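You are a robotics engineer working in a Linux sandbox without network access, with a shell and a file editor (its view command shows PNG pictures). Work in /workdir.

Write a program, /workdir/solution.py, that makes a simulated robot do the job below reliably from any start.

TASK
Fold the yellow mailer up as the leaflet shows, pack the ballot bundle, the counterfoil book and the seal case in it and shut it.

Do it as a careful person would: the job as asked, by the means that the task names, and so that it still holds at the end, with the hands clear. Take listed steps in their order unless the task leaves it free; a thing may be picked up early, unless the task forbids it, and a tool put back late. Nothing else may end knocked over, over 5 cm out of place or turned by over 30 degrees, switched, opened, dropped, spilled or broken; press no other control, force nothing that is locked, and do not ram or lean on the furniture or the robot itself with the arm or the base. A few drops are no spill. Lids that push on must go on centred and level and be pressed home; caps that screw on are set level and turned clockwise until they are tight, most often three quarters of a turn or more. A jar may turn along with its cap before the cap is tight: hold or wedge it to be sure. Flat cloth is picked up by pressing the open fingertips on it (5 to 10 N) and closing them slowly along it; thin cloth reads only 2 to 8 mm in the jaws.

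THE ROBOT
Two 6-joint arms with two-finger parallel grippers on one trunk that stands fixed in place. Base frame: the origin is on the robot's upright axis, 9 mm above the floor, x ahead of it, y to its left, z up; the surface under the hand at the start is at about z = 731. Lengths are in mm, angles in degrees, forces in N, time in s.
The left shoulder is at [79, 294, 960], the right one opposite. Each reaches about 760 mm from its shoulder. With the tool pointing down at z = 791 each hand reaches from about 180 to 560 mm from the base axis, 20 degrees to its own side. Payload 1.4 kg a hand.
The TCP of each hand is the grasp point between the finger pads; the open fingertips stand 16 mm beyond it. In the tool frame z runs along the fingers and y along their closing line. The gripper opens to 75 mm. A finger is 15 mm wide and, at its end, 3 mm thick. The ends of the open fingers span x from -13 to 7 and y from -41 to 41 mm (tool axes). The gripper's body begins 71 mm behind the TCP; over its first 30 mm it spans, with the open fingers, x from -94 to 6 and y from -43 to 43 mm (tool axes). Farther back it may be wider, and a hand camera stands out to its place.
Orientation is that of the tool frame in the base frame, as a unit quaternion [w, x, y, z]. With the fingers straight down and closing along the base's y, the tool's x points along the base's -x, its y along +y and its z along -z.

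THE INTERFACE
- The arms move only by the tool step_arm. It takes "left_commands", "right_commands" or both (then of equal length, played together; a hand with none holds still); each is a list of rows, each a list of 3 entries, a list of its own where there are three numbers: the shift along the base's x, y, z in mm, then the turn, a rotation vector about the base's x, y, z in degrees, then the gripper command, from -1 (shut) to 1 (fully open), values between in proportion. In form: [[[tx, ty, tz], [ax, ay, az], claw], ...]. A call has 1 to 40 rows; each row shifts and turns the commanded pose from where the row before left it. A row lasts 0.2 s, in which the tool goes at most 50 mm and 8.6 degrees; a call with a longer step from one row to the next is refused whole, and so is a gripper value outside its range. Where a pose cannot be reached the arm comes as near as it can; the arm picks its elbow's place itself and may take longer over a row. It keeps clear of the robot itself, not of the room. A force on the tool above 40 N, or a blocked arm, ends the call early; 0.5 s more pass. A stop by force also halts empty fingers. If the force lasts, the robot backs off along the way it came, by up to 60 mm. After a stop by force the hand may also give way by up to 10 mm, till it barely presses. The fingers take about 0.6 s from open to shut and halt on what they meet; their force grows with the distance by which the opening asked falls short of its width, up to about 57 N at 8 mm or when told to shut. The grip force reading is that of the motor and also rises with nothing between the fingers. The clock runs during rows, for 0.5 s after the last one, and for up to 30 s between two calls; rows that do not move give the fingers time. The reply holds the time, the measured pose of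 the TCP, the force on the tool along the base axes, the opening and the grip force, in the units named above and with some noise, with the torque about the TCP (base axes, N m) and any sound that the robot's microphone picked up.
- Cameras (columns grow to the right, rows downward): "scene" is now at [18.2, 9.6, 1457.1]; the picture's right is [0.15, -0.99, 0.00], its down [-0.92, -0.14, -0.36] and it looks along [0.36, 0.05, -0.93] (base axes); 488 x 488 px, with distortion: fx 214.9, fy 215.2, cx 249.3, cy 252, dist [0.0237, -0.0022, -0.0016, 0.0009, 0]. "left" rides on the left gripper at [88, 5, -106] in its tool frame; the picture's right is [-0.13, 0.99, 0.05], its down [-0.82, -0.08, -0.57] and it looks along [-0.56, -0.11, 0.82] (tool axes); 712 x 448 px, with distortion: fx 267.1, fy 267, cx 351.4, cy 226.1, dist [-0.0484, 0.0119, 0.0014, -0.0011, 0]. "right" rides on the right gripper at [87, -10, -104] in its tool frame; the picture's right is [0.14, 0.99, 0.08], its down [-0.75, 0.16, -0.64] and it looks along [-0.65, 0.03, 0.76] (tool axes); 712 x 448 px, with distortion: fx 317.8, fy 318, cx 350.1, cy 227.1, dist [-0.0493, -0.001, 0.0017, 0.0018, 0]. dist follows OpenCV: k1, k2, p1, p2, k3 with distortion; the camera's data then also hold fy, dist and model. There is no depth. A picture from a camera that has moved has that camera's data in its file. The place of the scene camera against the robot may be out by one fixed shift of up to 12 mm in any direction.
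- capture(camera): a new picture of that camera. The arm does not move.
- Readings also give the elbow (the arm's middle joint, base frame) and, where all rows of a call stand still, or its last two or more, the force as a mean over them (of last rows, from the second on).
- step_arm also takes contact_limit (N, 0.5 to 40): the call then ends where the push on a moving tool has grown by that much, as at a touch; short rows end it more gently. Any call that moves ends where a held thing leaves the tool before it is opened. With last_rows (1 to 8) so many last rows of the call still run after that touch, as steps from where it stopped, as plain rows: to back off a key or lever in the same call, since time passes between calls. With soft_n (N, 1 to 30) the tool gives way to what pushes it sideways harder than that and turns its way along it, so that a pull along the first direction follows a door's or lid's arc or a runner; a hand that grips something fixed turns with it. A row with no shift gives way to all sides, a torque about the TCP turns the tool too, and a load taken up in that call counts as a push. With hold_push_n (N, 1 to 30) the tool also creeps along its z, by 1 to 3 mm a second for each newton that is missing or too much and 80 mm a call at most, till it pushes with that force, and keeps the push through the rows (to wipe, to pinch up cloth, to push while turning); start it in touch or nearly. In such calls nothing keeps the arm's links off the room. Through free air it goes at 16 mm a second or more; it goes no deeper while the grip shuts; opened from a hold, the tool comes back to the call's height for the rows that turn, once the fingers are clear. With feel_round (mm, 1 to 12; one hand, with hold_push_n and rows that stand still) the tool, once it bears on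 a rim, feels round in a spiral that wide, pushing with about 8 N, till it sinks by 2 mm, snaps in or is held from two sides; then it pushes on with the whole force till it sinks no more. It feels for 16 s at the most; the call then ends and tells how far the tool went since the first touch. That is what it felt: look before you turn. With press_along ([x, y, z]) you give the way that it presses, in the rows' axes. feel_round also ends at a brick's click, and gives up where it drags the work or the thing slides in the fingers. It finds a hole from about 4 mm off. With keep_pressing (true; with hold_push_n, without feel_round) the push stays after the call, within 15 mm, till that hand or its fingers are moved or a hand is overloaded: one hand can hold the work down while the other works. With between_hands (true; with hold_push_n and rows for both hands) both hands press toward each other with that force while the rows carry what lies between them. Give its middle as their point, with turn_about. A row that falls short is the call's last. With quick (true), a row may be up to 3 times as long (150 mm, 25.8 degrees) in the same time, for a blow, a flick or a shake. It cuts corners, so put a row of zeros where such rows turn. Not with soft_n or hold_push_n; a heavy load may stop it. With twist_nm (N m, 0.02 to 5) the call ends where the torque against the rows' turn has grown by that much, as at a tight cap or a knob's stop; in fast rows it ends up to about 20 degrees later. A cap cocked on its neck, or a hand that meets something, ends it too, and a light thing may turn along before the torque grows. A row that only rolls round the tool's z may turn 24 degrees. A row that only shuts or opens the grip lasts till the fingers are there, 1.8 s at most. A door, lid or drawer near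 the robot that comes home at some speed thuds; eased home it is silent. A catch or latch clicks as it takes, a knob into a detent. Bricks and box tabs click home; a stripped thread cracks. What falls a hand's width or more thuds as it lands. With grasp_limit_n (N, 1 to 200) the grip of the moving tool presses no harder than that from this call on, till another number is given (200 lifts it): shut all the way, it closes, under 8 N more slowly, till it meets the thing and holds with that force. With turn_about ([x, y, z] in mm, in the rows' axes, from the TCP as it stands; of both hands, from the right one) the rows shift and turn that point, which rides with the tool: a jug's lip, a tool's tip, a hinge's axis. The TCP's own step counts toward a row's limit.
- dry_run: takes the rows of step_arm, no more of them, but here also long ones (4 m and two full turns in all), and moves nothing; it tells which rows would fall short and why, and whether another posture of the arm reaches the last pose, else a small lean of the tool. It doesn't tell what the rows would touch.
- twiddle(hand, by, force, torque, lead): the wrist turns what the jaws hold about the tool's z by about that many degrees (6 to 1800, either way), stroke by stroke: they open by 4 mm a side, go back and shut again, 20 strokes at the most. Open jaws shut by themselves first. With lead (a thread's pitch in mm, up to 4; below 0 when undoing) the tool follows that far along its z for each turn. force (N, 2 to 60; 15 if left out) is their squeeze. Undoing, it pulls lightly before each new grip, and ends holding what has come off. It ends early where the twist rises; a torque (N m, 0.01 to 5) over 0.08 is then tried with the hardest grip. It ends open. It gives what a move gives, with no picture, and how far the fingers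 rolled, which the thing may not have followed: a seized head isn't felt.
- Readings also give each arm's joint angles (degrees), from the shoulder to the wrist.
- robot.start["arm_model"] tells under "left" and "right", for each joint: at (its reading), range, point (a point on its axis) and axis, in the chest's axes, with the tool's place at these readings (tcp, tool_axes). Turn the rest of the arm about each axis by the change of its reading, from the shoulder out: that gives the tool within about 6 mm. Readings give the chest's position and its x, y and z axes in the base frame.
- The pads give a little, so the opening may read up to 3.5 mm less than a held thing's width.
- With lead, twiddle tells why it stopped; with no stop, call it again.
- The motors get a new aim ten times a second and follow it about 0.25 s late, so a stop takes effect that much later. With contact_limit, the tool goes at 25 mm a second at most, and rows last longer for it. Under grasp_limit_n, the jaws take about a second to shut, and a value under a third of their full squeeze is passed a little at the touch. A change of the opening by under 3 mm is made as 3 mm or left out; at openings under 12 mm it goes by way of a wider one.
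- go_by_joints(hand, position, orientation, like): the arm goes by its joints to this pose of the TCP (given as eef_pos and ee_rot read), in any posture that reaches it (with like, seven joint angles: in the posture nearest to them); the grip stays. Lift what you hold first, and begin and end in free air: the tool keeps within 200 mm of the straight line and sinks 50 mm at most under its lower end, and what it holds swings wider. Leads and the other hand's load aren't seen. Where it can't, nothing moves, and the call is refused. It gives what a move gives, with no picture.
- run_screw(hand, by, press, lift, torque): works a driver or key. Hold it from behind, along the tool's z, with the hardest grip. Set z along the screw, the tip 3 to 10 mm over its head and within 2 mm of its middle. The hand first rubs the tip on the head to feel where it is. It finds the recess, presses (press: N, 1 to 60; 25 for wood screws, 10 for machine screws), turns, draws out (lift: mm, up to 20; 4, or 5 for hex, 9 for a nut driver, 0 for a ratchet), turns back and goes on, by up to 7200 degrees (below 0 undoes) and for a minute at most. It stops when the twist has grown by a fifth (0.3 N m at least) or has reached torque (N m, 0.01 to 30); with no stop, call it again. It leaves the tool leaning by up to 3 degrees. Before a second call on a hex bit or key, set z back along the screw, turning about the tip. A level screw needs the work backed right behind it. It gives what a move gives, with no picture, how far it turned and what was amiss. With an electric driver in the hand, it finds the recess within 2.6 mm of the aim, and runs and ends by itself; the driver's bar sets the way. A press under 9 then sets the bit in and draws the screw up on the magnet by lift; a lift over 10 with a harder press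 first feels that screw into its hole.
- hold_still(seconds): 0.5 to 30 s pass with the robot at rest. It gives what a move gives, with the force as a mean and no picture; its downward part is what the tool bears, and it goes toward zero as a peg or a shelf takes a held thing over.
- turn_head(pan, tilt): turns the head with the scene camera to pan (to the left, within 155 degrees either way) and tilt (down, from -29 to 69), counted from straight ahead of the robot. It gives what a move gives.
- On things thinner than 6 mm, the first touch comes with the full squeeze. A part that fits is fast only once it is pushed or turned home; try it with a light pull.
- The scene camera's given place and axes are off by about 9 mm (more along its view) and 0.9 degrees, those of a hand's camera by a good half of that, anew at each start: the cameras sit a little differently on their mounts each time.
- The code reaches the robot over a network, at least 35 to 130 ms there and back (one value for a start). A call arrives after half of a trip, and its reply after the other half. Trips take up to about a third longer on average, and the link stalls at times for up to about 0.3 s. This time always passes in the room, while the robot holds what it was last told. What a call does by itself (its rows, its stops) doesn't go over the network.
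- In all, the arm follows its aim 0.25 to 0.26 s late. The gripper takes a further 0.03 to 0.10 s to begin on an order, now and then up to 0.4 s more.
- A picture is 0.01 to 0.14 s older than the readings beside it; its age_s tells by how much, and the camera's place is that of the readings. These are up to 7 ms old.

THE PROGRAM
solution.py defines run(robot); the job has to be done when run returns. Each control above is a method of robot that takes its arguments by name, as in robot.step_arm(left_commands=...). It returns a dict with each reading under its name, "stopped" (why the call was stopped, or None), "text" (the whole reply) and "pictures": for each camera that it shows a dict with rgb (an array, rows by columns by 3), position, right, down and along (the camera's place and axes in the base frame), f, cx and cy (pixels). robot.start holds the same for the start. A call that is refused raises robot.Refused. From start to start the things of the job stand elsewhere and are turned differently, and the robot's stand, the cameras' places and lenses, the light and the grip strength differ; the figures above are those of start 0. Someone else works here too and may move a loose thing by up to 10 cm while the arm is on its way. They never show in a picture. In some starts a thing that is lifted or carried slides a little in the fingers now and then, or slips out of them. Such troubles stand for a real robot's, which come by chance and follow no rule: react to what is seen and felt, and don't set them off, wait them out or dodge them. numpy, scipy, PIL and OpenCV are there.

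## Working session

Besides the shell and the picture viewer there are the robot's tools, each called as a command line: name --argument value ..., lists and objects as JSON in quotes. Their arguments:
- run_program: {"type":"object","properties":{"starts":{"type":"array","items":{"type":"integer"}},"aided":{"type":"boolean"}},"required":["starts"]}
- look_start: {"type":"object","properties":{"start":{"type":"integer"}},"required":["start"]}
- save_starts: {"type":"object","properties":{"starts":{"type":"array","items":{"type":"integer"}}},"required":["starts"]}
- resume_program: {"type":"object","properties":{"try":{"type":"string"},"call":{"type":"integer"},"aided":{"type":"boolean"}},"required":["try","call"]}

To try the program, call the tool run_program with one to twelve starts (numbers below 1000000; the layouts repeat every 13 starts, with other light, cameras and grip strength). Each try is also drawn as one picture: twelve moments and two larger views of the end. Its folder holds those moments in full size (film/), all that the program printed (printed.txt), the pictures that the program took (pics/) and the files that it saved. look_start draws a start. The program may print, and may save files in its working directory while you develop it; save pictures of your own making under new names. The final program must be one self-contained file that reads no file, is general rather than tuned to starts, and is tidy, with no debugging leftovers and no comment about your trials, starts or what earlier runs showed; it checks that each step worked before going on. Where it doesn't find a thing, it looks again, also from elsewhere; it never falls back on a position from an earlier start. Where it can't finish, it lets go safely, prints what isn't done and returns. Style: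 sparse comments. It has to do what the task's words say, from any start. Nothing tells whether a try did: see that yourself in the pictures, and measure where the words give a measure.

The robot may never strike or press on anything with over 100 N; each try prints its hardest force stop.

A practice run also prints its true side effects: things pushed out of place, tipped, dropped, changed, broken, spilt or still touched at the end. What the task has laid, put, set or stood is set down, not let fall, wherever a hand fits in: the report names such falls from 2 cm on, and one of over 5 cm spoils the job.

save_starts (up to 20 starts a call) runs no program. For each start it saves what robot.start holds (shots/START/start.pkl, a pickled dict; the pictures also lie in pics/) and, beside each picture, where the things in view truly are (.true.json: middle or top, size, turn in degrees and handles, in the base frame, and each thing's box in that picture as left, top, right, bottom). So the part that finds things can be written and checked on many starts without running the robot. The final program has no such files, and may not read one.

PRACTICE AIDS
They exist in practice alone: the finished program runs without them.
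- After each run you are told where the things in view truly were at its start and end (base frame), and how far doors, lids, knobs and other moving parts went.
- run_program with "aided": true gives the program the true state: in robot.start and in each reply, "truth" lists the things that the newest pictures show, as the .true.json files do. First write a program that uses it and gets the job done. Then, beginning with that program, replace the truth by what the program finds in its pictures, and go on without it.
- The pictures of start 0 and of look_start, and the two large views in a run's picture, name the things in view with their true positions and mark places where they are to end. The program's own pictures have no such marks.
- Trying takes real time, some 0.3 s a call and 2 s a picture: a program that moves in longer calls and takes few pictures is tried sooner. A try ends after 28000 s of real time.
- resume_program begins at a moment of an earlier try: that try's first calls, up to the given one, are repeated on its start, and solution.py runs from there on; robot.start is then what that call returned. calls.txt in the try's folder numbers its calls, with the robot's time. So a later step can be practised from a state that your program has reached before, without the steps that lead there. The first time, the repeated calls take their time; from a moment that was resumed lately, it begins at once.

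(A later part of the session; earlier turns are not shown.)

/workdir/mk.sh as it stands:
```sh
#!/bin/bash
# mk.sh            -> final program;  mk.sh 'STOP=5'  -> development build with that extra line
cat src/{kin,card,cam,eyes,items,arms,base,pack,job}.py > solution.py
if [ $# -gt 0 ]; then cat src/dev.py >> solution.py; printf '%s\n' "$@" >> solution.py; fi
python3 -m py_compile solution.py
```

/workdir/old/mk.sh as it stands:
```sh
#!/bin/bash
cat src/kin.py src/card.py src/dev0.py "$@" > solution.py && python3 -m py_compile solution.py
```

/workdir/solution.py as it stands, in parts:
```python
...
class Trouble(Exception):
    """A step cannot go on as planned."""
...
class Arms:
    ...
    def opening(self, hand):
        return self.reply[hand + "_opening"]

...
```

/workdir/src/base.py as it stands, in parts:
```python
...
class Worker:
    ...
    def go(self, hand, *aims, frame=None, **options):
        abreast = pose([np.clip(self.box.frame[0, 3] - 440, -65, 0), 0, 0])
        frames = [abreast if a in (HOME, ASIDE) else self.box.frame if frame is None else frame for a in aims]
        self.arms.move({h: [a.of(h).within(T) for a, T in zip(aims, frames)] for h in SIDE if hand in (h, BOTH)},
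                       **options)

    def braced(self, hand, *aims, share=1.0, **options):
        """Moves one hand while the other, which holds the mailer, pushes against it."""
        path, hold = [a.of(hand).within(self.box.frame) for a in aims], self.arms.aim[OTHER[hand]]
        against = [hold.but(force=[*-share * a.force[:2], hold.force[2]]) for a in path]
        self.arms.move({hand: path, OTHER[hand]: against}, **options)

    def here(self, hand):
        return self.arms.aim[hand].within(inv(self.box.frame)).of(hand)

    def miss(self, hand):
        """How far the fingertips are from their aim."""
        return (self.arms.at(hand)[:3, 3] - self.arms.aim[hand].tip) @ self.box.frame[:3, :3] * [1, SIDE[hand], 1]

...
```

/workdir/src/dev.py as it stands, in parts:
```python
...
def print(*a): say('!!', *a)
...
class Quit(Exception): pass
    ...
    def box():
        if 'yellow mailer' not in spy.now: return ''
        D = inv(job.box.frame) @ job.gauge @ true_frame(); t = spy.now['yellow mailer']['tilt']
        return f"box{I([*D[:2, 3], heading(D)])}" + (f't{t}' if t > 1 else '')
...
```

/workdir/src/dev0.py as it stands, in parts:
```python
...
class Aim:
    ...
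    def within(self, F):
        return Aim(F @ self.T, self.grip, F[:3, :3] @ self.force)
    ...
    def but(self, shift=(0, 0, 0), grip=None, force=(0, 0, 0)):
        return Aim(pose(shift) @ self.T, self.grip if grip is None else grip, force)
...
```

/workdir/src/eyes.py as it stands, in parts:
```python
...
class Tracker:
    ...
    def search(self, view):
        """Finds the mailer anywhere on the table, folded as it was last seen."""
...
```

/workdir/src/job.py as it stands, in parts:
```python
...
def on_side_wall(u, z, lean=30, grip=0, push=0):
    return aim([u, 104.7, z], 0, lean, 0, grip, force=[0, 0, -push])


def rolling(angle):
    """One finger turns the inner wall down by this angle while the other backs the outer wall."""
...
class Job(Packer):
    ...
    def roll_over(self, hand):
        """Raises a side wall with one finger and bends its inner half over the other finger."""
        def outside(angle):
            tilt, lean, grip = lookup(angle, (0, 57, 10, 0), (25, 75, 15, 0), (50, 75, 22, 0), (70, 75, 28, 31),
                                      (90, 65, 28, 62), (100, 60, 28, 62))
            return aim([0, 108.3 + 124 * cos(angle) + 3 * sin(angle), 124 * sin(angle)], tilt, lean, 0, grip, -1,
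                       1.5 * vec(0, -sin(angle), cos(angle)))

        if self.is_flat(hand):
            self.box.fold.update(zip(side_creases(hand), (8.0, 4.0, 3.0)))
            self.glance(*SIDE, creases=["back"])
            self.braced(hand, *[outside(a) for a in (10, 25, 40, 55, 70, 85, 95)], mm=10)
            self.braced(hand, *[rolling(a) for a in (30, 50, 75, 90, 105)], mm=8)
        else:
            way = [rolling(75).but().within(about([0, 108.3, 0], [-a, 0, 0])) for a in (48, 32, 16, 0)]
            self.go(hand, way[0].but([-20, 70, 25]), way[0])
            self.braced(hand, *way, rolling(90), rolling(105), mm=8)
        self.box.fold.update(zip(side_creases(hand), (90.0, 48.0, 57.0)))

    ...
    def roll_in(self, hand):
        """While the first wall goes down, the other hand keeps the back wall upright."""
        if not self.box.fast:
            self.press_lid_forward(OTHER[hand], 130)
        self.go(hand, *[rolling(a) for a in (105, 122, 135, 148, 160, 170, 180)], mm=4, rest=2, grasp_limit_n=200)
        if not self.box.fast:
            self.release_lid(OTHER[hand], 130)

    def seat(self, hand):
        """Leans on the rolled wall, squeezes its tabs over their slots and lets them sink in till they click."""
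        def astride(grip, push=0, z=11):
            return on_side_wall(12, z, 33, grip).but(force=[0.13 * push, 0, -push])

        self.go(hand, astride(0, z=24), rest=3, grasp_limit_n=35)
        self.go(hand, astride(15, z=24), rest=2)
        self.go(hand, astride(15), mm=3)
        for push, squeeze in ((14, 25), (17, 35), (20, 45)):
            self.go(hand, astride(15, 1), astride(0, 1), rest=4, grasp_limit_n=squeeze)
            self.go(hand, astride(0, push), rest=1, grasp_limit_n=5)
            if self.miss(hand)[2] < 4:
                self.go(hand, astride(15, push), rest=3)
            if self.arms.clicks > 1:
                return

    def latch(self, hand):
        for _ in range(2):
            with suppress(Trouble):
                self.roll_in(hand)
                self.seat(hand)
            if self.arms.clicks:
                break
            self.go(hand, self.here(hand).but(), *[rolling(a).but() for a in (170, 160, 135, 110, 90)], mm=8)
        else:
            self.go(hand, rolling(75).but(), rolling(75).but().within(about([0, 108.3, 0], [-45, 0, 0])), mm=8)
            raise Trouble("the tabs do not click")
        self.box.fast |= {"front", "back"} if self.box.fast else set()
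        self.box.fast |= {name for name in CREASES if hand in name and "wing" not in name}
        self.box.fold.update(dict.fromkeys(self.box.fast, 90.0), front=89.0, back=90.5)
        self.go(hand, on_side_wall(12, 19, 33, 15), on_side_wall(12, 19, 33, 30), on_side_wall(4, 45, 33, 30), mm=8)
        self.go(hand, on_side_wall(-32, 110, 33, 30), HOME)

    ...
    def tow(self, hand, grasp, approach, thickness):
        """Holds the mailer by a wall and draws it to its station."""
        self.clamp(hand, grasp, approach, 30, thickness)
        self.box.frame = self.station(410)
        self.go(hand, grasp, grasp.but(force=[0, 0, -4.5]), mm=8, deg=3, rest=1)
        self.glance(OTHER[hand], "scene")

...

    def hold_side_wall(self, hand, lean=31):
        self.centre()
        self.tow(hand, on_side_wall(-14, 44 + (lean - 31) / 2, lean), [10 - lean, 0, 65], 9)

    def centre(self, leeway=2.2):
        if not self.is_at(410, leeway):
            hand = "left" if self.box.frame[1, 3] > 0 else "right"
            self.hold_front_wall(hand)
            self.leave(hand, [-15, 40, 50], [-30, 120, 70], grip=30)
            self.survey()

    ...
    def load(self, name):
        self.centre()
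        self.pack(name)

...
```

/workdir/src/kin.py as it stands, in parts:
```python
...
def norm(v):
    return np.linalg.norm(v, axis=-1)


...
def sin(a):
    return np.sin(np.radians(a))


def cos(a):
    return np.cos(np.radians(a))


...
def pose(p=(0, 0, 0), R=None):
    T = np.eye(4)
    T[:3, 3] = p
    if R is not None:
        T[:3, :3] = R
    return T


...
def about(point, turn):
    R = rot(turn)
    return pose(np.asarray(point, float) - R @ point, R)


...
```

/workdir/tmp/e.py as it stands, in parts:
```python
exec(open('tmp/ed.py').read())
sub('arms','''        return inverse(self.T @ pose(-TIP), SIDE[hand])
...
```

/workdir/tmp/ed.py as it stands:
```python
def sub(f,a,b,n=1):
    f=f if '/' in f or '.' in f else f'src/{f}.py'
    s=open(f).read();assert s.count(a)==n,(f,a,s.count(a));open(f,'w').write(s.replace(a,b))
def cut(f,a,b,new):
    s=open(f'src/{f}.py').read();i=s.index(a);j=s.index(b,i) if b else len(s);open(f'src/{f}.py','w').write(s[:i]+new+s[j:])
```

```bash
cd /workdir && cat o.sh; SKIP='survey\|let_go\|clamp\|release\|leave\|first\|reach' W=170 ./o.sh 082_start7 11 11 | head -70
```

```text
#!/bin/bash
# o.sh run [from-step [to-step]] : condensed log
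awk -v a=${2:-0} -v b=${3:-99} '/^-- /{s=$2} s>=a && s<=b || /^(FAILED|END|DONE)/' runs/$1/out.txt | grep -v "^  [0-9]* \(${SKIP:-leave\|survey\|calibrate\|pick\|put\|park\|locate\|stroke\|look_around\|pin}\)" | cut -c1-${W:-170}
-- 11 roll the left wall in
  223 press_lid_forward l[152 65 53]e[-3 0 -5]F[-2 1 1]g0 box[-1 0 0] 
  224 press_lid_forward l[67 65 100]e[2 -1 2]F[4 0 0]g0 box[-2 0 1]t4 f=92 b=92
 * 232 see 0.96 [408 -6 -1] box[2 1 0] b=78/76 ro=-0/4
  233 roll_over l[0 115 96]e[0 -1 3]F[1 2 -2]g62 r[-65 61 45]e[-3 4 -4]F[2 0 5]g3 box[2 1 0] lbe=91 lo=90 lt=8 li=7
  234 roll_over l[8 84 55]e[-3 -3 0]F[-1 1 4]g62 r[-65 61 45]e[-3 4 -5]F[0 1 5]g3 box[2 1 0] lbe=95 lt=45 li=65
  236 press_lid_forward r[152 65 98]e[-2 -1 0]F[-2 1 0]g0 box[2 1 0] 
  237 press_lid_forward r[66 65 130]e[-6 -2 1]F[2 -1 -1]g0 box[-9 0 -9] b=88 lbe=90 lt=48 lw=20
  >> 238 ['stopped in row 15 (left hand): the held thing left the tool; the commanded pose is now the measured one']
  239 roll_in l[8 104 24]e[-2 -11 4]F[-1 -1 3]g9 box[-6 -13 -6] b=91 lfe=90 lt=69 li=111 rw=4
  242 seat l[12 105 24]e[2 -2 4]F[1 -1 0]g9 box[6 -3 -3] 
  243 seat l[12 105 24]e[2 -2 4]F[0 -1 1]g15 box[6 -1 -3] li=107
  244 seat l[12 105 11]e[2 1 3]F[-2 1 5]g15 box[7 3 -3] b=88
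  245 seat l[12 105 11]e[3 2 3]F[-2 1 10]g9 box[8 1 -2] li=110
  248 seat l[12 105 11]e[1 1 1]F[-3 1 21]g9 box[8 1 -2] 
  249 seat l[12 105 11]e[0 -1 1]F[0 -2 18]g14 box[8 1 -2] 
  250 seat l[12 105 11]e[3 -1 3]F[-1 1 8]g9 box[8 0 -2] 
  254 seat l[12 105 11]e[0 -1 0]F[-3 1 22]g9 box[8 0 -2] 
  255 seat l[12 105 11]e[0 -3 0]F[-1 -1 22]g14 box[8 0 -2] 
  256 seat l[12 105 11]e[3 -1 3]F[-2 0 7]g9 box[8 -1 -3] 
  260 seat l[12 105 11]e[1 -2 0]F[0 1 20]g9 box[8 -1 -2] 
  261 seat l[12 105 11]e[0 -3 0]F[-2 0 23]g14 box[8 -1 -2] 
  262 latch l[8 83 65]e[-1 4 -4]F[2 -1 -1]g68 box[3 -3 -1] lo=74 lt=44 li=72
  263 press_lid_forward r[152 65 98]e[-1 -1 0]F[-2 1 1]g0 box[4 -4 -1] 
  264 press_lid_forward r[66 65 130]e[-5 -2 1]F[2 0 -1]g0 box[-9 -10 -7] b=90 lo=70
  265 roll_in l[8 104 24]e[16 -43 33]F[-3 4 12]g49 box[3 -26 -14] f=92 lfe=112 lo=87 lt=-11 li=127 lw=38
  268 seat l[12 105 24]e[24 -19 30]F[-1 0 6]g9 box[31 -23 -3]t3 lt=53 li=124
  269 seat l[12 105 24]e[21 -16 24]F[1 -2 3]g15 box[32 -15 -3] lt=42
  270 seat l[12 105 11]e[19 -11 16]F[1 0 4]g15 box[31 -9 -3] lt=50
  271 seat l[12 105 11]e[18 -8 12]F[0 0 4]g9 box[32 -9 -2]t2 lt=58
  273 seat l[12 105 11]e[15 -8 9]F[-1 0 16]g9 box[32 -9 -2] li=121
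  274 seat l[12 105 11]e[13 -7 6]F[0 1 4]g9 box[31 -7 -1] lt=61 li=118
  277 seat l[12 105 11]e[9 -6 2]F[0 -1 18]g9 box[32 -7 -1] 
  278 seat l[12 105 11]e[9 -8 2]F[1 -1 18]g15 box[32 -7 -1]t2 lt=71 li=104
  279 seat l[12 105 11]e[13 -7 5]F[2 -1 7]g9 box[30 -8 -1] li=111
  283 seat l[12 105 11]e[9 -7 2]F[0 0 18]g9 box[31 -7 -1] 
  284 seat l[12 105 11]e[9 -9 1]F[1 -2 18]g14 box[31 -7 -1]t2 li=106
  285 latch l[8 83 65]e[-2 2 -3]F[3 -1 -2]g68 box[20 -8 2] lbe=86 lo=73 lt=38 li=75
  286 latch l[8 147 71]e[-1 0 -5]F[-2 0 2]g68 box[22 -19 2] lo=52 ro=0
!! latch the left wall: the tabs do not click
 * 296 see 0.97 [429 -26 1] box[1 1 0] f=88/nan b=85/nan lo=51/52 lt=51/38 li=61/75
  300 press_lid_forward l[123 65 82]e[0 1 -4]F[-1 1 1]g0 box[0 -1 0] 
  301 press_lid_forward l[67 65 100]e[3 1 1]F[3 1 -1]g0 box[-3 0 1]t3 f=92 b=90 lid=1 lw=15
  304 roll_over l[8 151 69]e[2 -1 -3]F[0 0 1]g68 box[-2 0 1] 
  305 roll_over l[8 84 55]e[1 1 2]F[-2 2 4]g63 r[-68 65 45]e[-3 2 -3]F[1 -2 4]g3 box[0 -2 0] lbe=100 lo=81 lt=32 li=82 lw=23
  307 press_lid_forward r[139 65 108]e[-3 0 -4]F[2 0 -1]g0 box[0 -3 -1] 
  308 press_lid_forward r[66 65 130]e[-3 -1 1]F[4 0 -1]g0 box[-9 -5 -8] lid=4 lbe=92 lo=78 lt=35 rw=3
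  309 roll_in l[8 104 24]e[12 -29 27]F[-5 4 9]g25 box[-8 -21 -15] b=88 lid=-5 lbe=90 lo=90 lt=-4 li=148 lw=48
  312 seat l[12 105 24]e[14 -17 26]F[-2 -1 5]g8 box[18 -21 -3]t3 lt=56 lw=40
  313 seat l[12 105 24]e[13 -12 23]F[0 -1 2]g15 box[19 -10 -2] li=113 lw=35
  314 seat l[12 105 11]e[6 -4 7]F[0 0 4]g15 box[17 -2 -2] lt=51 li=123 lw=27
  315 seat l[12 105 11]e[5 -2 5]F[0 0 3]g9 box[19 -3 -1] lt=58
  318 seat l[12 105 11]e[3 -2 3]F[-1 0 18]g9 box[19 -3 -1] 
  319 seat l[12 105 11]e[3 -4 2]F[-1 -1 16]g15 box[19 -3 -1]t2 lt=64 li=111
  320 seat l[12 105 11]e[6 -2 5]F[0 0 7]g9 box[19 -3 -2] li=117
  324 seat l[12 105 11]e[3 -3 1]F[-1 0 21]g9 box[19 -3 -2] 
  325 seat l[12 105 11]e[2 -5 1]F[0 -1 19]g15 box[19 -3 -2] lt=71 li=104
  326 seat l[12 105 11]e[6 -4 4]F[0 -1 6]g9 box[19 -4 -2] li=111
  330 seat l[12 105 11]e[3 -3 1]F[-2 0 20]g9 box[19 -4 -2] 
  331 seat l[12 105 11]e[3 -5 1]F[-1 0 18]g14 box[19 -4 -2]t2 
  332 latch l[8 83 65]e[-2 2 -3]F[2 -1 -1]g68 box[14 -11 1] b=85 lid=-1 lbe=87 lo=70 lt=37 li=78
  333 press_lid_forward r[139 65 108]e[1 -1 3]F[0 1 2]g0 box[14 -12 1] 
  334 press_lid_forward r[66 65 130]e[-5 -1 0]F[2 1 -1]g0 box[-5 -20 -9] b=90 lid=2 lo=66 rw=2
  335 roll_in l[8 104 24]e[15 -49 40]F[-5 7 12]g54 box[15 -41 -9] f=92 lid=9 lfe=123 lbe=89 lo=78 lt=-2 li=117
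  338 seat l[12 105 24]e[36 -53 54]F[-1 -1 5]g36 box[44 -51 -6]t3 lfe=120 lt=-16
  339 seat l[12 105 24]e[35 -53 53]F[-1 -1 4]g36 box[44 -51 -6]t3 lfe=117 lo=81
  340 seat l[12 105 11]e[39 -53 56]F[-7 3 13]g36 box[48 -54 -6] lt=-9 li=124
  341 seat l[12 105 11]e[39 -53 56]F[-6 -1 14]g35 box[48 -54 -6] lfe=113
  342 seat l[12 105 11]e[35 -52 48]F[-7 1 25]g35 box[48 -54 -6] lt=-4 li=120
  343 seat l[12 105 11]e[40 -53 56]F[-4 0 14]g31 box[48 -54 -6] lfe=107 lt=-9 li=127
```

```bash
cd /workdir && cat > tmp/tab.py <<'E'
import pickle,sys,glob,numpy as np
from math import sin,cos,radians as R
def rows(run,fns=('seat','roll_in','latch')):
    log=pickle.load(open(f'runs/{run}/log.pkl','rb'))
    for e in log:
        if e['call']!='step_arm': continue
        t={x['name'].replace('yellow mailer ',''):x for x in e['reply'].get('truth',[])}
        click='click' in e['reply']['text']
        if e.get('fn') in fns or click:
            h=(e.get('hands') or ['left'])[0]
            g=lambda n:t.get(n,{}).get('now',np.nan)
            o,tp,i=g(h+' outer wall'),g(h+' wall top'),g(h+' inner wall')
            v=108.3+73*cos(R(o))+6.9*cos(R(o+tp))+70.5*cos(R(o+tp+i)); z=73*sin(R(o))+6.9*sin(R(o+tp))+70.5*sin(R(o+tp+i))
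            F=e['last'][h+'_ft_force']
            yield f"{e['n']} {h[0]} {e.get('fn','')[:4]} o{o:.1f} t{tp:.1f} i{i:.1f} v{v:.1f} z{z:.1f} f{g('front wall'):.1f} b{g('back wall'):.1f} fe{g(h+' front ear'):.0f} be{g(h+' back ear'):.0f} F{F[2]:.0f} g{e['last'][h+'_opening']:.1f} q{e['last'][h+'_finger_force']:.0f} tl{t.get('yellow mailer',{}).get('tilt')} {'CLICK'*e['reply']['text'].count('click')}"
if __name__=='__main__':
    n=int(sys.argv[1])
    for run in sys.argv[2:]:
        print('##',run)
        for l in list(rows(run))[:n]: print(l)
E
python3 tmp/tab.py 14 082_start7 082_start3 082_start5
```

```text
## 082_start7
239 l roll o90.2 t69.0 i111.0 v101.8 z5.0 fnan b91.1 fe90 be90 F3 g8.6 q57 tl0 
242 l seat o90.1 t68.1 i111.9 v101.9 z5.1 f87.0 b91.0 fe90 be90 F0 g8.6 q35 tl0 
243 l seat o89.7 t67.3 i106.7 v94.6 z5.6 f87.0 b91.0 fe90 be90 F1 g14.8 q1 tl0 
244 l seat o89.8 t67.6 i107.8 v96.3 z5.4 f87.0 b87.8 fe90 be90 F5 g14.8 q1 tl0 
245 l seat o90.2 t69.7 i110.4 v101.9 z4.9 f87.0 b87.2 fe90 be90 F10 g8.6 q39 tl0 
248 l seat o90.1 t69.8 i110.3 v101.9 z4.9 f87.0 b87.2 fe90 be90 F21 g8.6 q38 tl0 
249 l seat o89.9 t69.5 i109.3 v100.4 z4.9 f87.0 b87.2 fe90 be90 F18 g14.4 q0 tl1 
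250 l seat o90.0 t69.5 i110.6 v102.0 z4.9 f87.0 b87.2 fe90 be90 F8 g8.6 q38 tl0 
254 l seat o90.0 t69.6 i110.5 v102.0 z4.9 f87.0 b87.2 fe90 be90 F22 g8.6 q38 tl0 
255 l seat o89.9 t69.6 i109.2 v100.4 z4.9 f87.0 b87.2 fe90 be90 F22 g14.4 q0 tl1 
256 l seat o90.0 t69.6 i110.5 v102.0 z4.9 f87.0 b87.2 fe90 be90 F7 g8.6 q42 tl0 
260 l seat o90.0 t69.7 i110.3 v101.8 z4.9 f87.0 b87.2 fe90 be90 F20 g8.6 q41 tl0 
261 l seat o89.9 t69.6 i109.3 v100.5 z4.9 f87.0 b87.2 fe90 be90 F23 g14.4 q0 tl1 
262 l latc o73.5 t43.8 i72.3 v56.4 z64.4 f87.0 b86.0 fe89 be88 F-1 g68.2 q1 tl1 
## 082_start3
260 l roll o90.3 t61.2 i118.5 v101.9 z5.8 fnan b88.7 fe90 be90 F2 g9.3 q15 tl0 
264 l seat o90.4 t58.5 i121.1 v101.9 z6.1 f87.0 b88.6 fe90 be90 F0 g8.5 q32 tl0 
265 l seat o90.3 t53.2 i121.6 v96.3 z6.9 f87.0 b88.4 fe90 be90 F-2 g13.5 q1 tl0 
266 l seat o90.3 t54.7 i121.1 v97.5 z6.6 f87.0 b88.3 fe90 be90 F5 g13.7 q1 tl0 
267 l seat o90.4 t58.6 i121.0 v101.9 z6.1 f87.0 b88.4 fe90 be90 F6 g8.5 q37 tl0 
270 l seat o90.4 t59.2 i120.4 v101.8 z6.0 f87.0 b88.4 fe90 be90 F21 g8.5 q37 tl0 
271 l seat o89.7 t69.9 i106.2 v97.1 z5.1 f87.0 b88.3 fe90 be90 F18 g14.5 q0 tl1 
272 l seat o90.0 t69.2 i110.9 v102.0 z5.0 f87.0 b88.3 fe90 be90 F6 g8.8 q35 tl0 
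276 l seat o90.0 t69.2 i110.9 v102.0 z5.0 f87.0 b88.3 fe90 be90 F20 g8.7 q35 tl0 
277 l seat o89.9 t69.5 i109.4 v100.5 z4.9 f87.0 b88.3 fe90 be90 F21 g14.5 q0 tl1 
278 l seat o90.2 t70.4 i109.7 v101.9 z4.8 f86.9 b87.5 fe90 be90 F6 g8.5 q40 tl0 
282 l seat o89.9 t72.4 i107.7 v101.9 z4.6 f86.9 b87.5 fe90 be90 F20 g9.2 q8 tl0 
283 l seat o89.6 t87.1 i93.2 v101.8 z2.9 f87.2 b87.5 fe90 be90 F20 g15.0 q0 tl1 CLICKCLICK
284 l latc o89.6 t86.2 i93.2 v100.7 z3.0 f87.4 b87.6 fe90 be90 F-2 g30.1 q0 tl0 
## 082_start5
265 l roll o90.3 t75.2 i105.0 v101.9 z4.2 fnan b91.1 fe90 be90 F1 g8.9 q45 tl0 
268 l seat o90.0 t74.2 i106.0 v101.9 z4.4 f87.1 b90.9 fe90 be90 F0 g8.6 q35 tl0 
269 l seat o89.8 t73.5 i105.7 v100.7 z4.5 f87.1 b90.9 fe90 be90 F-1 g14.9 q0 tl0 
270 l seat o89.8 t73.8 i105.4 v100.7 z4.5 f87.1 b90.8 fe90 be90 F3 g14.9 q0 tl0 
271 l seat o90.0 t75.4 i104.8 v101.9 z4.2 f87.1 b90.0 fe90 be90 F5 g8.6 q38 tl0 
274 l seat o90.0 t75.4 i104.8 v101.9 z4.2 f87.1 b89.9 fe90 be90 F16 g8.6 q38 tl0 
275 l seat o89.6 t85.6 i93.8 v100.7 z3.1 f87.4 b89.9 fe90 be90 F16 g14.5 q0 tl1 CLICKCLICK
276 l latc o89.6 t85.6 i93.8 v100.7 z3.1 f87.8 b89.9 fe90 be90 F-1 g29.7 q0 tl0 
277 l latc o89.6 t85.6 i93.8 v100.7 z3.1 fnan bnan fe90 benan F-1 g0.0 q0 tl0 
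296 r roll o90.3 t71.5 i101.6 v93.3 z5.1 f88.0 bnan fe90 be90 F8 g13.9 q32 tl0 
297 r seat o90.0 t71.0 i109.1 v101.9 z4.7 f87.4 bnan fe90 be90 F4 g8.6 q32 tl0 
298 r seat o89.9 t69.4 i109.4 v100.4 z5.0 f87.4 bnan fe90 be90 F0 g14.9 q0 tl0 
299 r seat o89.9 t69.4 i109.4 v100.4 z5.0 f87.4 bnan fe90 be90 F6 g14.9 q1 tl0 
300 r seat o89.8 t80.6 i99.7 v101.9 z3.7 f87.8 bnan fe90 be90 F5 g8.6 q36 tl0 CLICKCLICK
```

```bash
cd /workdir && cat > tmp/tab2.py <<'E'
import pickle,sys,glob,numpy as np,re
from math import sin,cos,radians as R
for f in sorted(glob.glob('runs/*/out.txt')):
    run=f.split('/')[1]
    if not int(sys.argv[1])<=int(run[:3])<=int(sys.argv[2]): continue
    txt=open(f).read()
    if 'click' not in txt: continue
    lines={int(l.split()[0]):l for l in txt.split('\n') if re.match(r'  \d+ ',l)}
    log=pickle.load(open(f'runs/{run}/log.pkl','rb'))
    prev=None;cnt=0
    for e in log:
        if e['call']!='step_arm': continue
        t={x['name'].replace('yellow mailer ',''):x for x in e['reply'].get('truth',[])}
        click='click' in e['reply']['text']
        if e.get('fn') in ('seat','latch','roll_in','press_home','roll_wall') or click:
            h=(e.get('hands') or [prev[0] if prev else 'left'])[0]
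            g=lambda n:t.get(n,{}).get('now',np.nan)
            o,tp,i=g(h+' outer wall'),g(h+' wall top'),g(h+' inner wall')
            v=108.3+73*cos(R(o))+6.9*cos(R(o+tp))+70.5*cos(R(o+tp+i)); z=73*sin(R(o))+6.9*sin(R(o+tp))+70.5*sin(R(o+tp+i))
            F=e['last'][h+'_ft_force']; op=e['last'][h+'_opening']
            l=lines.get(e['n'],''); m=re.search(r'[lr](\[.*?\]e\[.*?\])',l); b=re.search(r'box\[.*?\]',l)
            s=f"v{v:.1f} z{z:.1f} b{g('back wall'):.0f} F{F[2]:.0f} g{op:.0f} q{e['last'][h+'_finger_force']:.0f}"
            if click and prev: print(run,e['n'],h[0],'CLICK',prev[1],'->',s,m and m[1],b and b[0])
            elif F[2]>12 and op>12 and z<8 and z>4 and cnt<2: cnt+=1; print(run,e['n'],h[0],'   stuck',s,m and m[1],b and b[0])
            prev=(h,s)
E
python3 tmp/tab2.py 70 82 | cut -c1-170 | head -90
```

```text
075_start10 373 l CLICK v100.7 z4.0 b89 F14 g14 q0 -> v101.9 z3.6 b89 F15 g9 q7 [12 105 16]e[-10 1 -7] box[4 -1 -1]
075_start10 397 r    stuck v94.8 z5.1 bnan F14 g15 q8 [12 105 16]e[2 -4 -4] box[5 7 1]
075_start10 398 r    stuck v94.9 z5.1 bnan F15 g15 q8 [12 105 16]e[2 -4 -4] box[5 7 1]
075_start10 404 r CLICK v101.9 z4.7 bnan F15 g9 q20 -> v100.7 z2.8 bnan F15 g14 q0 [12 105 16]e[0 -3 -7] box[5 6 1]
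080_start0 247 l    stuck v96.8 z5.1 b89 F20 g15 q0 [12 105 11]e[-3 2 0] box[3 4 -3]
080_start0 249 l    stuck v99.1 z5.0 b88 F19 g15 q0 [12 105 11]e[-3 2 0] box[3 4 -3]
080_start0 255 l CLICK v101.9 z4.5 b88 F21 g9 q34 -> v100.7 z3.3 b88 F20 g15 q0 [12 105 11]e[-3 2 -2] box[3 4 -3]
080_start0 296 r CLICK v100.7 z4.4 bnan F-1 g15 q0 -> v100.8 z3.7 bnan F5 g15 q0 [12 105 11]e[-2 0 1] box[5 2 1]
080_start1 270 l    stuck v98.0 z5.1 b88 F19 g13 q1 [12 105 11]e[-1 0 -1] box[8 1 -3]
080_start1 272 l    stuck v97.7 z5.1 b88 F19 g15 q0 [12 105 11]e[-1 -1 -2] box[8 1 -3]
080_start1 278 l CLICK v101.9 z4.6 b88 F19 g9 q19 -> v100.7 z3.5 b88 F18 g15 q0 [12 105 11]e[-2 -1 -3] box[9 1 -2]
080_start1 302 r CLICK v100.7 z4.1 bnan F1 g14 q0 -> v100.8 z3.7 b88 F6 g14 q0 [12 105 11]e[-2 0 1] box[7 2 1]
080_start11 342 l    stuck v98.2 z5.0 b89 F22 g16 q0 [12 105 11]e[0 2 2] box[5 3 -2]
080_start11 343 l    stuck v98.3 z5.0 b89 F25 g12 q10 [12 105 11]e[0 4 2] box[5 3 -2]
080_start11 352 l CLICK v100.2 z4.9 b89 F26 g14 q0 -> v101.9 z3.6 b88 F24 g9 q11 [12 105 11]e[-1 5 0] box[8 4 -1]
080_start11 471 r CLICK v100.7 z3.8 bnan F3 g15 q0 -> v100.6 z3.7 bnan F12 g15 q0 None None
080_start8 270 l    stuck v97.3 z5.1 b88 F22 g13 q4 [12 105 11]e[2 -3 0] box[8 -4 -4]
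080_start8 271 l    stuck v97.5 z5.1 b88 F22 g13 q12 [12 105 11]e[2 -3 0] box[8 -4 -4]
080_start8 368 l CLICK v101.9 z4.8 b87 F22 g9 q18 -> v100.7 z3.4 b87 F21 g15 q0 [12 105 11]e[0 3 -2] box[16 2 -4]
080_start8 392 r CLICK v100.8 z4.2 bnan F1 g15 q0 -> v100.7 z3.7 bnan F5 g15 q0 [12 105 11]e[-3 0 1] box[7 1 1]
082_start1 271 l    stuck v96.5 z5.6 b87 F17 g15 q1 [12 105 11]e[-1 -2 -1] box[10 1 -2]
082_start1 277 l    stuck v97.3 z5.1 b87 F21 g14 q0 [12 105 11]e[-2 -3 -2] box[10 -1 -2]
082_start2 271 l    stuck v100.4 z4.9 b91 F17 g14 q0 [12 105 11]e[0 -4 -1] box[14 -2 0]
082_start2 277 l    stuck v100.4 z4.9 b91 F20 g14 q0 [12 105 11]e[0 -5 -1] box[14 -3 0]
082_start3 271 l    stuck v97.1 z5.1 b88 F18 g14 q0 [12 105 11]e[0 1 0] box[7 1 -2]
082_start3 277 l    stuck v100.5 z4.9 b88 F21 g14 q0 [12 105 11]e[0 0 0] box[6 0 -2]
082_start3 283 l CLICK v101.9 z4.6 b88 F20 g9 q8 -> v101.8 z2.9 b88 F20 g15 q0 [12 105 11]e[0 -1 -2] box[10 -1 -1]
082_start3 313 r CLICK v102.0 z4.6 bnan F19 g9 q32 -> v100.8 z3.0 bnan F18 g14 q0 [12 105 11]e[-4 -1 -2] box[5 2 1]
082_start4 315 l    stuck v100.6 z4.9 b87 F19 g14 q0 [12 105 11]e[-2 -1 0] box[5 -1 -2]
082_start4 321 l    stuck v100.4 z4.9 b87 F23 g14 q0 [12 105 11]e[-2 -2 0] box[5 -2 -2]
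082_start5 275 l CLICK v101.9 z4.2 b90 F16 g9 q38 -> v100.7 z3.1 b90 F16 g14 q0 [12 105 11]e[-3 -2 -2] box[3 -2 -1]
082_start5 300 r CLICK v100.4 z5.0 bnan F6 g15 q1 -> v101.9 z3.7 bnan F5 g9 q36 [12 105 11]e[-1 -1 0] box[6 3 2]
082_start6 287 l    stuck v100.5 z4.9 b90 F16 g14 q0 [12 105 11]e[1 -2 0] box[13 -2 -1]
082_start6 293 l    stuck v100.5 z4.9 b90 F18 g14 q0 [12 105 11]e[1 -4 -1] box[14 -3 -1]
082_start6 372 l CLICK v102.0 z4.6 b88 F20 g8 q42 -> v100.8 z3.7 b88 F20 g14 q0 [12 105 11]e[2 -3 -2] box[13 -3 0]
082_start6 411 r CLICK v102.0 z3.8 bnan F18 g9 q39 -> v100.7 z3.1 bnan F15 g14 q0 [12 105 11]e[-3 -4 -3] box[5 3 1]
082_start7 249 l    stuck v100.4 z4.9 b87 F18 g14 q0 [12 105 11]e[0 -1 1] box[8 1 -2]
082_start7 255 l    stuck v100.4 z4.9 b87 F22 g14 q0 [12 105 11]e[0 -3 0] box[8 0 -2]
```

```bash
cd /workdir && SKIP='survey\|clamp\|release\|leave\|first\|reach\|press' W=150 ./o.sh 082_start2 11 11 | awk '$1>395 && $1<450 || /^ *[*!>]/' | head -42; echo; SKIP='survey\|clamp\|release\|leave\|first\|reach\|press\|seat' W=150 ./o.sh 082_start1 11 11 | head -40
```

```text
 * 254 see 0.97 [406 -7 -1] box[2 0 0] b=77/76
  >> 261 ['stopped in row 1 (left hand): the held thing left the tool; the commanded pose is now the measured one']
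  >> 288 ['stopped in row 5 (left hand): the held thing left the tool; the commanded pose is now the measured one']
!! latch the left wall: the tabs do not click
 * 322 see 0.98 [419 -10 -3] box[1 1 0] f=87/nan b=88/nan lfe=94/90 lo=90/90 lt=106/69 li=-27/110 rw=5/1
  >> 370 ['stopped in row 7 (left hand): the held thing left the tool; the commanded pose is now the measured one']
!! latch the left wall: the tabs do not click
 * 391 see 0.44 [425 -22 7] box[27 -1 -7] f=100/nan b=79/nan lfe=94/88 lo=103/53 lt=39/23 li=67/80 lw=19/41 rw=6/-1
 * 391 see 0.93 [451 -21 0] box[1 1 -1] f=83/nan b=83/nan lfe=93/88 lo=56/53 lt=19/23 li=103/80 rw=5/-1
  399 roll_over l[8 151 69]e[-3 2 -4]F[-1 1 2]g68 box[-3 2 1] 
  400 roll_over l[8 84 55]e[-2 2 1]F[-4 3 6]g62 r[-68 65 45]e[-2 2 -3]F[1 -1 3]g3 box[-1 0 0] lbe=99 lo=83 lt=17 li=96 lw=30
  404 roll_in l[8 104 24]e[-8 -11 -1]F[1 -2 2]g10 box[-12 -12 -8] lo=90 lt=59 li=120
  407 seat l[12 105 24]e[-5 0 -1]F[0 0 0]g8 box[6 -1 -2] 
  408 seat l[12 105 24]e[-3 0 -1]F[-1 0 1]g13 box[8 2 -2] lt=54
  409 seat l[12 105 11]e[-2 2 3]F[-1 2 6]g14 box[9 3 -3] 
  410 seat l[12 105 11]e[-2 2 2]F[-1 1 6]g9 box[9 2 -2] lt=59
  415 seat l[12 105 11]e[-4 3 -1]F[-4 0 19]g9 box[10 2 -2] 
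  416 seat l[12 105 11]e[-4 1 -2]F[-1 0 19]g14 box[10 2 -2] lt=70 li=106
  417 seat l[12 105 11]e[-1 2 1]F[1 0 7]g9 box[9 1 -3] li=111
  421 seat l[12 105 11]e[-4 2 -2]F[-1 0 20]g9 box[9 1 -3] 
  422 seat l[12 105 11]e[-4 0 -2]F[0 -1 20]g15 box[9 1 -3] 
  423 seat l[12 105 11]e[-1 0 1]F[0 1 5]g9 box[10 0 -3] 
  428 seat l[12 105 11]e[-3 1 -2]F[-3 2 21]g9 box[10 0 -2] 
  429 seat l[12 105 11]e[-3 -1 -2]F[0 -1 19]g14 box[10 0 -2] 
  430 latch l[8 83 65]e[-3 4 -4]F[2 -1 -1]g68 box[6 -8 -2] lo=71 lt=35 li=80
  433 roll_in l[8 104 24]e[12 -46 36]F[-3 7 12]g50 box[7 -34 -11] f=92 lfe=118 lo=83 lt=-8 li=123 lw=37
  436 seat l[12 105 24]e[26 -43 41]F[-2 1 4]g38 box[29 -38 -8] lt=-12 li=128
  437 seat l[12 105 24]e[26 -42 39]F[-1 -1 4]g34 box[29 -38 -8] lfe=105
  438 seat l[12 105 11]e[34 -44 51]F[-5 3 14]g32 box[37 -41 -8] li=131
  439 seat l[12 105 11]e[34 -44 50]F[-7 1 16]g31 box[37 -41 -8] lfe=101 lt=-8
  440 seat l[12 105 11]e[29 -42 40]F[-7 1 26]g31 box[37 -41 -8] b=85 lt=2 li=124
  >> 441 ['stopped in row 4 (left hand): the force on the tool passed its limit at 116 N (the readings are from after the stop); the commanded pose is
  441 seat l[22 80 13]e[0 0 0]F[0 0 1]g25 box[30 -20 -7] f=85 lfe=90 lo=90 lt=38 li=127
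  442 latch l[8 83 65]e[-3 2 -4]F[2 -1 0]g68 box[23 -8 -2] lo=72 lt=18 li=97
  443 latch l[8 147 71]e[-3 0 -4]F[0 1 1]g68 box[23 -10 -2] lbe=84 lo=52 lt=10 li=82
!! latch the left wall: the tabs do not click
  444 let_go l[5 147 67]e[-3 1 -2]F[1 -1 -1]g75 box[23 -10 -2] 
  445 let_go r[-74 229 130]e[0 0 0]F[2 1 0]g15 box[23 -10 -2] 
  446 let_go l[-20 190 80]e[0 1 -1]F[1 0 -2]g75 box[23 -10 -2] rw=0
  447 let_go r[-88 253 171]e[0 1 1]F[-1 -1 -1]g15 box[23 -10 -2] 
  448 let_go l[-21 221 130]e[1 1 0]F[0 -1 -1]g75 box[23 -10 -2] 
  449 let_go r[-88 284 172]e[0 0 -3]F[-1 -1 0]g15 box[23 -10 -2] 

-- 11 roll the left wall in
 * 254 see 0.97 [411 -6 -2] box[2 -1 0] b=77/76
  255 roll_over l[0 115 96]e[-1 -3 4]F[-1 1 0]g62 r[-66 61 45]e[-2 7 -3]F[0 1 5]g2 box[2 -1 0] lbe=91 lo=90 lt=8 li=7
  256 roll_over l[8 84 55]e[-3 -3 0]F[-3 1 2]g62 r[-66 61 45]e[-2 8 -3]F[1 0 4]g2 box[2 -1 0] lbe=95 lt=48 li=60
  260 roll_in l[8 104 24]e[0 -8 8]F[0 -1 4]g10 box[-6 -10 -7] lid=5 lt=68 li=112 lw=18 rw=3
  >> 261 ['stopped in row 5 (left hand): the held thing left the tool; the commanded pose is now the measured one']
  284 latch l[8 83 65]e[-3 1 -4]F[2 -1 0]g68 box[5 -9 -1] b=84 lfe=86 lbe=87 lo=73 lt=41 li=72
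  287 roll_in l[8 104 24]e[13 -43 34]F[-5 5 15]g46 box[5 -32 -10] f=86 lid=4 lfe=99 lo=85 lt=-7 li=124 lw=22
  307 latch l[8 83 65]e[-3 0 -3]F[1 0 -1]g68 box[21 3 1] lt=58 li=77
  308 latch l[8 147 71]e[-3 -1 -6]F[0 0 1]g68 box[21 2 1] 
!! latch the left wall: the tabs do not click
  309 let_go l[5 145 65]e[-2 -2 -3]F[0 1 0]g75 box[21 2 1] 
  310 let_go r[-57 247 139]e[0 1 0]F[1 1 -1]g15 box[21 2 1] 
  311 let_go l[-20 186 76]e[0 -1 -1]F[0 -1 -2]g75 box[21 2 1] 
  312 let_go r[-71 271 181]e[1 1 0]F[0 -2 -1]g15 box[21 2 1] 
  313 let_go l[-20 215 130]e[2 1 0]F[0 -1 -1]g75 box[21 2 1] 
  314 let_go r[-68 302 181]e[-1 0 -4]F[-2 -2 0]g15 box[21 2 1] 
 * 318 see 0.98 [431 -4 -1] box[1 -1 0] f=82/nan b=88/nan lfe=94/90 lo=89/90 lt=64/58 li=61/77 lw=26/32
  326 roll_over l[8 151 69]e[-1 -1 -1]F[-1 0 2]g68 box[-3 -1 0] 
  327 roll_over l[8 84 55]e[-2 0 1]F[-4 4 5]g64 r[-68 65 45]e[-3 4 -4]F[1 0 6]g2 box[-1 -2 0] b=82 lo=82 lt=28 li=84 lw=31
  >> 331 ['stopped in row 15 (left hand): the held thing left the tool; the commanded pose is now the measured one']
  332 roll_in l[8 104 24]e[-6 -11 3]F[-3 0 3]g8 box[-12 -14 -8] b=85 lid=8 lfe=90 lo=90 lt=59 li=121 lw=32 rw=3
  355 latch l[8 83 65]e[-2 3 -3]F[2 0 -1]g68 box[10 -10 1] lfe=86 lo=72 lt=39 li=74
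  358 roll_in l[8 104 24]e[11 -41 33]F[-5 3 13]g48 box[1 -26 -14] f=88 b=87 lfe=111 lo=89 lt=-12 li=126 lw=64
  381 latch l[8 83 65]e[-3 2 -2]F[2 -1 -1]g68 box[33 -11 1] b=83 lfe=86 lo=70 lt=30 li=83
  382 latch l[8 147 71]e[-1 1 -3]F[0 -1 1]g68 box[33 -19 2] f=82 lo=52 li=78
!! latch the left wall: the tabs do not click
  383 let_go l[7 148 69]e[-2 1 -3]F[0 0 0]g75 box[33 -19 2] 
  384 let_go r[-62 245 140]e[-1 0 0]F[0 1 0]g15 box[33 -19 2] 
  385 let_go l[-17 190 81]e[0 1 -1]F[0 1 -1]g75 box[33 -19 2] 
  386 let_go r[-75 269 182]e[-1 0 2]F[-1 -1 -1]g15 box[33 -19 2] 
  387 let_go l[-17 221 130]e[2 2 0]F[0 -1 -1]g75 box[33 -19 2] 
  388 let_go r[-76 299 183]e[-3 -1 -2]F[-1 -1 -1]g15 box[33 -19 2] 
 * 392 see 0.21 [404 -30 16] box[59 -10 -15] f=111/nan b=22/nan lfe=94/86 lo=99/52 lt=105/29 li=57/78 lw=27/35
 * 392 see 0.96 [462 -23 2] box[2 -1 -1] f=82/nan b=85/nan lfe=93/86 lo=55/52 lt=25/29 li=81/78 lw=28/35
  400 roll_over l[8 151 69]e[-1 0 -3]F[-1 1 2]g68 box[-3 0 1] 
  401 roll_over l[8 84 55]e[0 0 2]F[-4 3 5]g64 r[-68 65 45]e[-3 2 -2]F[2 0 4]g2 box[-2 -1 0] b=81 lbe=100 lo=84 lt=22 li=89 lw=32
  405 roll_in l[8 104 24]e[-5 -13 3]F[0 -2 2]g10 box[-14 -14 -9] b=85 lid=8 lo=90 lt=58 li=121 lw=34
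  >> 406 ['stopped in row 4 (left hand): the held thing left the tool; the commanded pose is now the measured one']
  430 latch l[8 83 65]e[-1 2 -4]F[2 0 -1]g68 box[6 -9 -1] lo=73 lt=39 li=74
```

```bash
cd /workdir && cat > tmp/e1.py <<'E'
exec(open('tmp/ed.py').read())
cut('src/job.py','''        self.go(hand, astride(0, z=24), rest=3, grasp_limit_n=35)
''','''        self.box.fast |= {"front", "back"} if''','''        self.go(hand, astride(0, z=24), rest=3, grasp_limit_n=35)
        if self.arms.opening(hand) > 13 or norm(self.miss(hand)) > 15:
            raise Trouble("the inner wall has not gone down")
        self.go(hand, astride(15, z=24), rest=2)
        self.go(hand, astride(15), mm=3)
        if self.miss(hand)[2] > 9:
            raise Trouble("the hand does not get down on the wall")
        self.go(hand, astride(15, 14), rest=2)
        for push, squeeze in ((14, 22), (14, 12), (17, 30), (17, 15), (20, 40), (20, 20), (20, 12)):
            if self.arms.clicks < 2:
                self.go(hand, astride(15, push), astride(0, push), rest=4, grasp_limit_n=squeeze)
                self.go(hand, astride(15, push), rest=3)

    def latch(self, hand):
        with suppress(Trouble):
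            self.roll_in(hand)
            self.seat(hand)
        if not self.arms.clicks:
            self.go(hand, self.here(hand).but(), *[rolling(a).but() for a in (170, 160, 135, 110, 90, 75)],
                    rolling(75).but().within(about([0, 108.3, 0], [-45, 0, 0])), mm=8)
            raise Trouble("the tabs do not click")
''')
sub('src/job.py','for a in (48, 32, 16, 0)]','for a in (48, 32, 16, -3)]')
sub('src/job.py','self.braced(hand, *way, rolling(90), rolling(105), mm=8)','self.braced(hand, *way, *[rolling(a).within(pose([0, -4, 0])) for a in (90, 105)], mm=8)')
sub('src/job.py','''    def hold_side_wall(self, hand, lean=31):
        self.centre()
        self.tow(hand, on_side_wall(-14, 44 + (lean - 31) / 2, lean), [10 - lean, 0, 65], 9)''','''    def hold_side_wall(self, hand):
        self.centre()
        self.tow(hand, on_side_wall(-14, 44, 31), [-21, 0, 65], 9)''')
E
cat tmp/ed.py; python3 tmp/e1.py; sed -n '/def seat/,/def first_side/p' src/job.py; ./mk.sh 'STOP=13' 'ONCE=2'; for s in 1 2 4 7 6; do grep '== 10' runs/082_start$s/out.txt; done; grep -n -B3 'steps farther' runs/082_start4/out.txt | cut -c1-200
```

```text
def sub(f,a,b,n=1):
    f=f if '/' in f or '.' in f else f'src/{f}.py'
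    s=open(f).read();assert s.count(a)==n,(f,a,s.count(a));open(f,'w').write(s.replace(a,b))
def cut(f,a,b,new):
    s=open(f'src/{f}.py').read();i=s.index(a);j=s.index(b,i) if b else len(s);open(f'src/{f}.py','w').write(s[:i]+new+s[j:])
    def seat(self, hand):
        """Leans on the rolled wall, squeezes its tabs over their slots and lets them sink in till they click."""
        def astride(grip, push=0, z=11):
            return on_side_wall(12, z, 33, grip).but(force=[0.13 * push, 0, -push])

        self.go(hand, astride(0, z=24), rest=3, grasp_limit_n=35)
        self.go(hand, astride(15, z=24), rest=2)
        self.go(hand, astride(15), mm=3)
        for push, squeeze in ((14, 25), (17, 35), (20, 45)):
            self.go(hand, astride(15, 1), astride(0, 1), rest=4, grasp_limit_n=squeeze)
            self.go(hand, astride(0, push), rest=1, grasp_limit_n=5)
            if self.miss(hand)[2] < 4:
                self.go(hand, astride(15, push), rest=3)
            if self.arms.clicks > 1:
                return

    def latch(self, hand):
        for _ in range(2):
            with suppress(Trouble):
                self.roll_in(hand)
                self.seat(hand)
            if self.arms.clicks:
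                break
            self.go(hand, self.here(hand).but(), *[rolling(a).but() for a in (170, 160, 135, 110, 90)], mm=8)
        else:
            self.go(hand, rolling(75).but(), rolling(75).but().within(about([0, 108.3, 0], [-45, 0, 0])), mm=8)
            raise Trouble("the tabs do not click")
        self.box.fast |= {"front", "back"} if self.box.fast else set()
        self.box.fast |= {name for name in CREASES if hand in name and "wing" not in name}
        self.box.fold.update(dict.fromkeys(self.box.fast, 90.0), front=89.0, back=90.5)
        self.go(hand, on_side_wall(12, 19, 33, 15), on_side_wall(12, 19, 33, 30), on_side_wall(4, 45, 33, 30), mm=8)
        self.go(hand, on_side_wall(-32, 110, 33, 30), HOME)

    def first_side(self):
== 10 call 241 t=441
== 10 call 241 t=449
== 10 call 286 t=503
== 10 call 219 t=402
== 10 call 258 t=486
295-  382 roll_over l[8 84 55]e[-4 1 0]F[-2 2 1]g63 r[-68 65 45]e[-3 3 -5]F[2 1 4]g3 box[-4 -1 0] lbe=99 lo=82 lt=26 li=90
296-  383 leave r[-76 141 137]e[1 0 3]F[2 1 0]g0 box[-4 -1 0] 
297-  383 press_lid_forward r[-76 141 137]e[1 0 3]F[2 1 0]g0 box[-4 -1 0] 
298:!! latch the left wall: row 10 steps farther than a row can; nothing moved
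--
315-  402 roll_over l[8 84 55]e[-4 2 -1]F[-2 2 3]g62 r[-68 65 45]e[-4 3 -5]F[2 0 4]g3 box[-5 2 0] lbe=99 lo=83 lt=29 li=87
316-  403 leave r[-82 130 137]e[1 1 1]F[1 1 0]g0 box[-5 1 0] 
317-  403 press_lid_forward r[-82 130 137]e[1 1 1]F[1 1 0]g0 box[-5 1 0] 
318:!! latch the left wall: row 9 steps farther than a row can; nothing movedTraceback (most recent call last):
  File "/workdir/tmp/e1.py", line 2, in <module>
    cut('src/job.py','''        self.go(hand, astride(0, z=24), rest=3, grasp_limit_n=35)
    ~~~^^^^^^^^^^^^^^^^^^^^^^^^^^^^^^^^^^^^^^^^^^^^^^^^^^^^^^^^^^^^^^^^^^^^^^^^^^^^^^^^^^
    ''','''        self.box.fast |= {"front", "back"} if''','''        self.go(hand, astride(0, z=24), rest=3, grasp_limit_n=35)
    ^^^^^^^^^^^^^^^^^^^^^^^^^^^^^^^^^^^^^^^^^^^^^^^^^^^^^^^^^^^^^^^^^^^^^^^^^^^^^^^^^^^^^^^^^^^^^^^^^^^^^^^^^^^^^^^^^^^^^^^^^^^^
    ...<19 lines>...
                raise Trouble("the tabs do not click")
                ^^^^^^^^^^^^^^^^^^^^^^^^^^^^^^^^^^^^^^
    ''')
    ^^^^
  File "<string>", line 5, in cut
FileNotFoundError: [Errno 2] No such file or directory: 'src/src/job.py.py'
```

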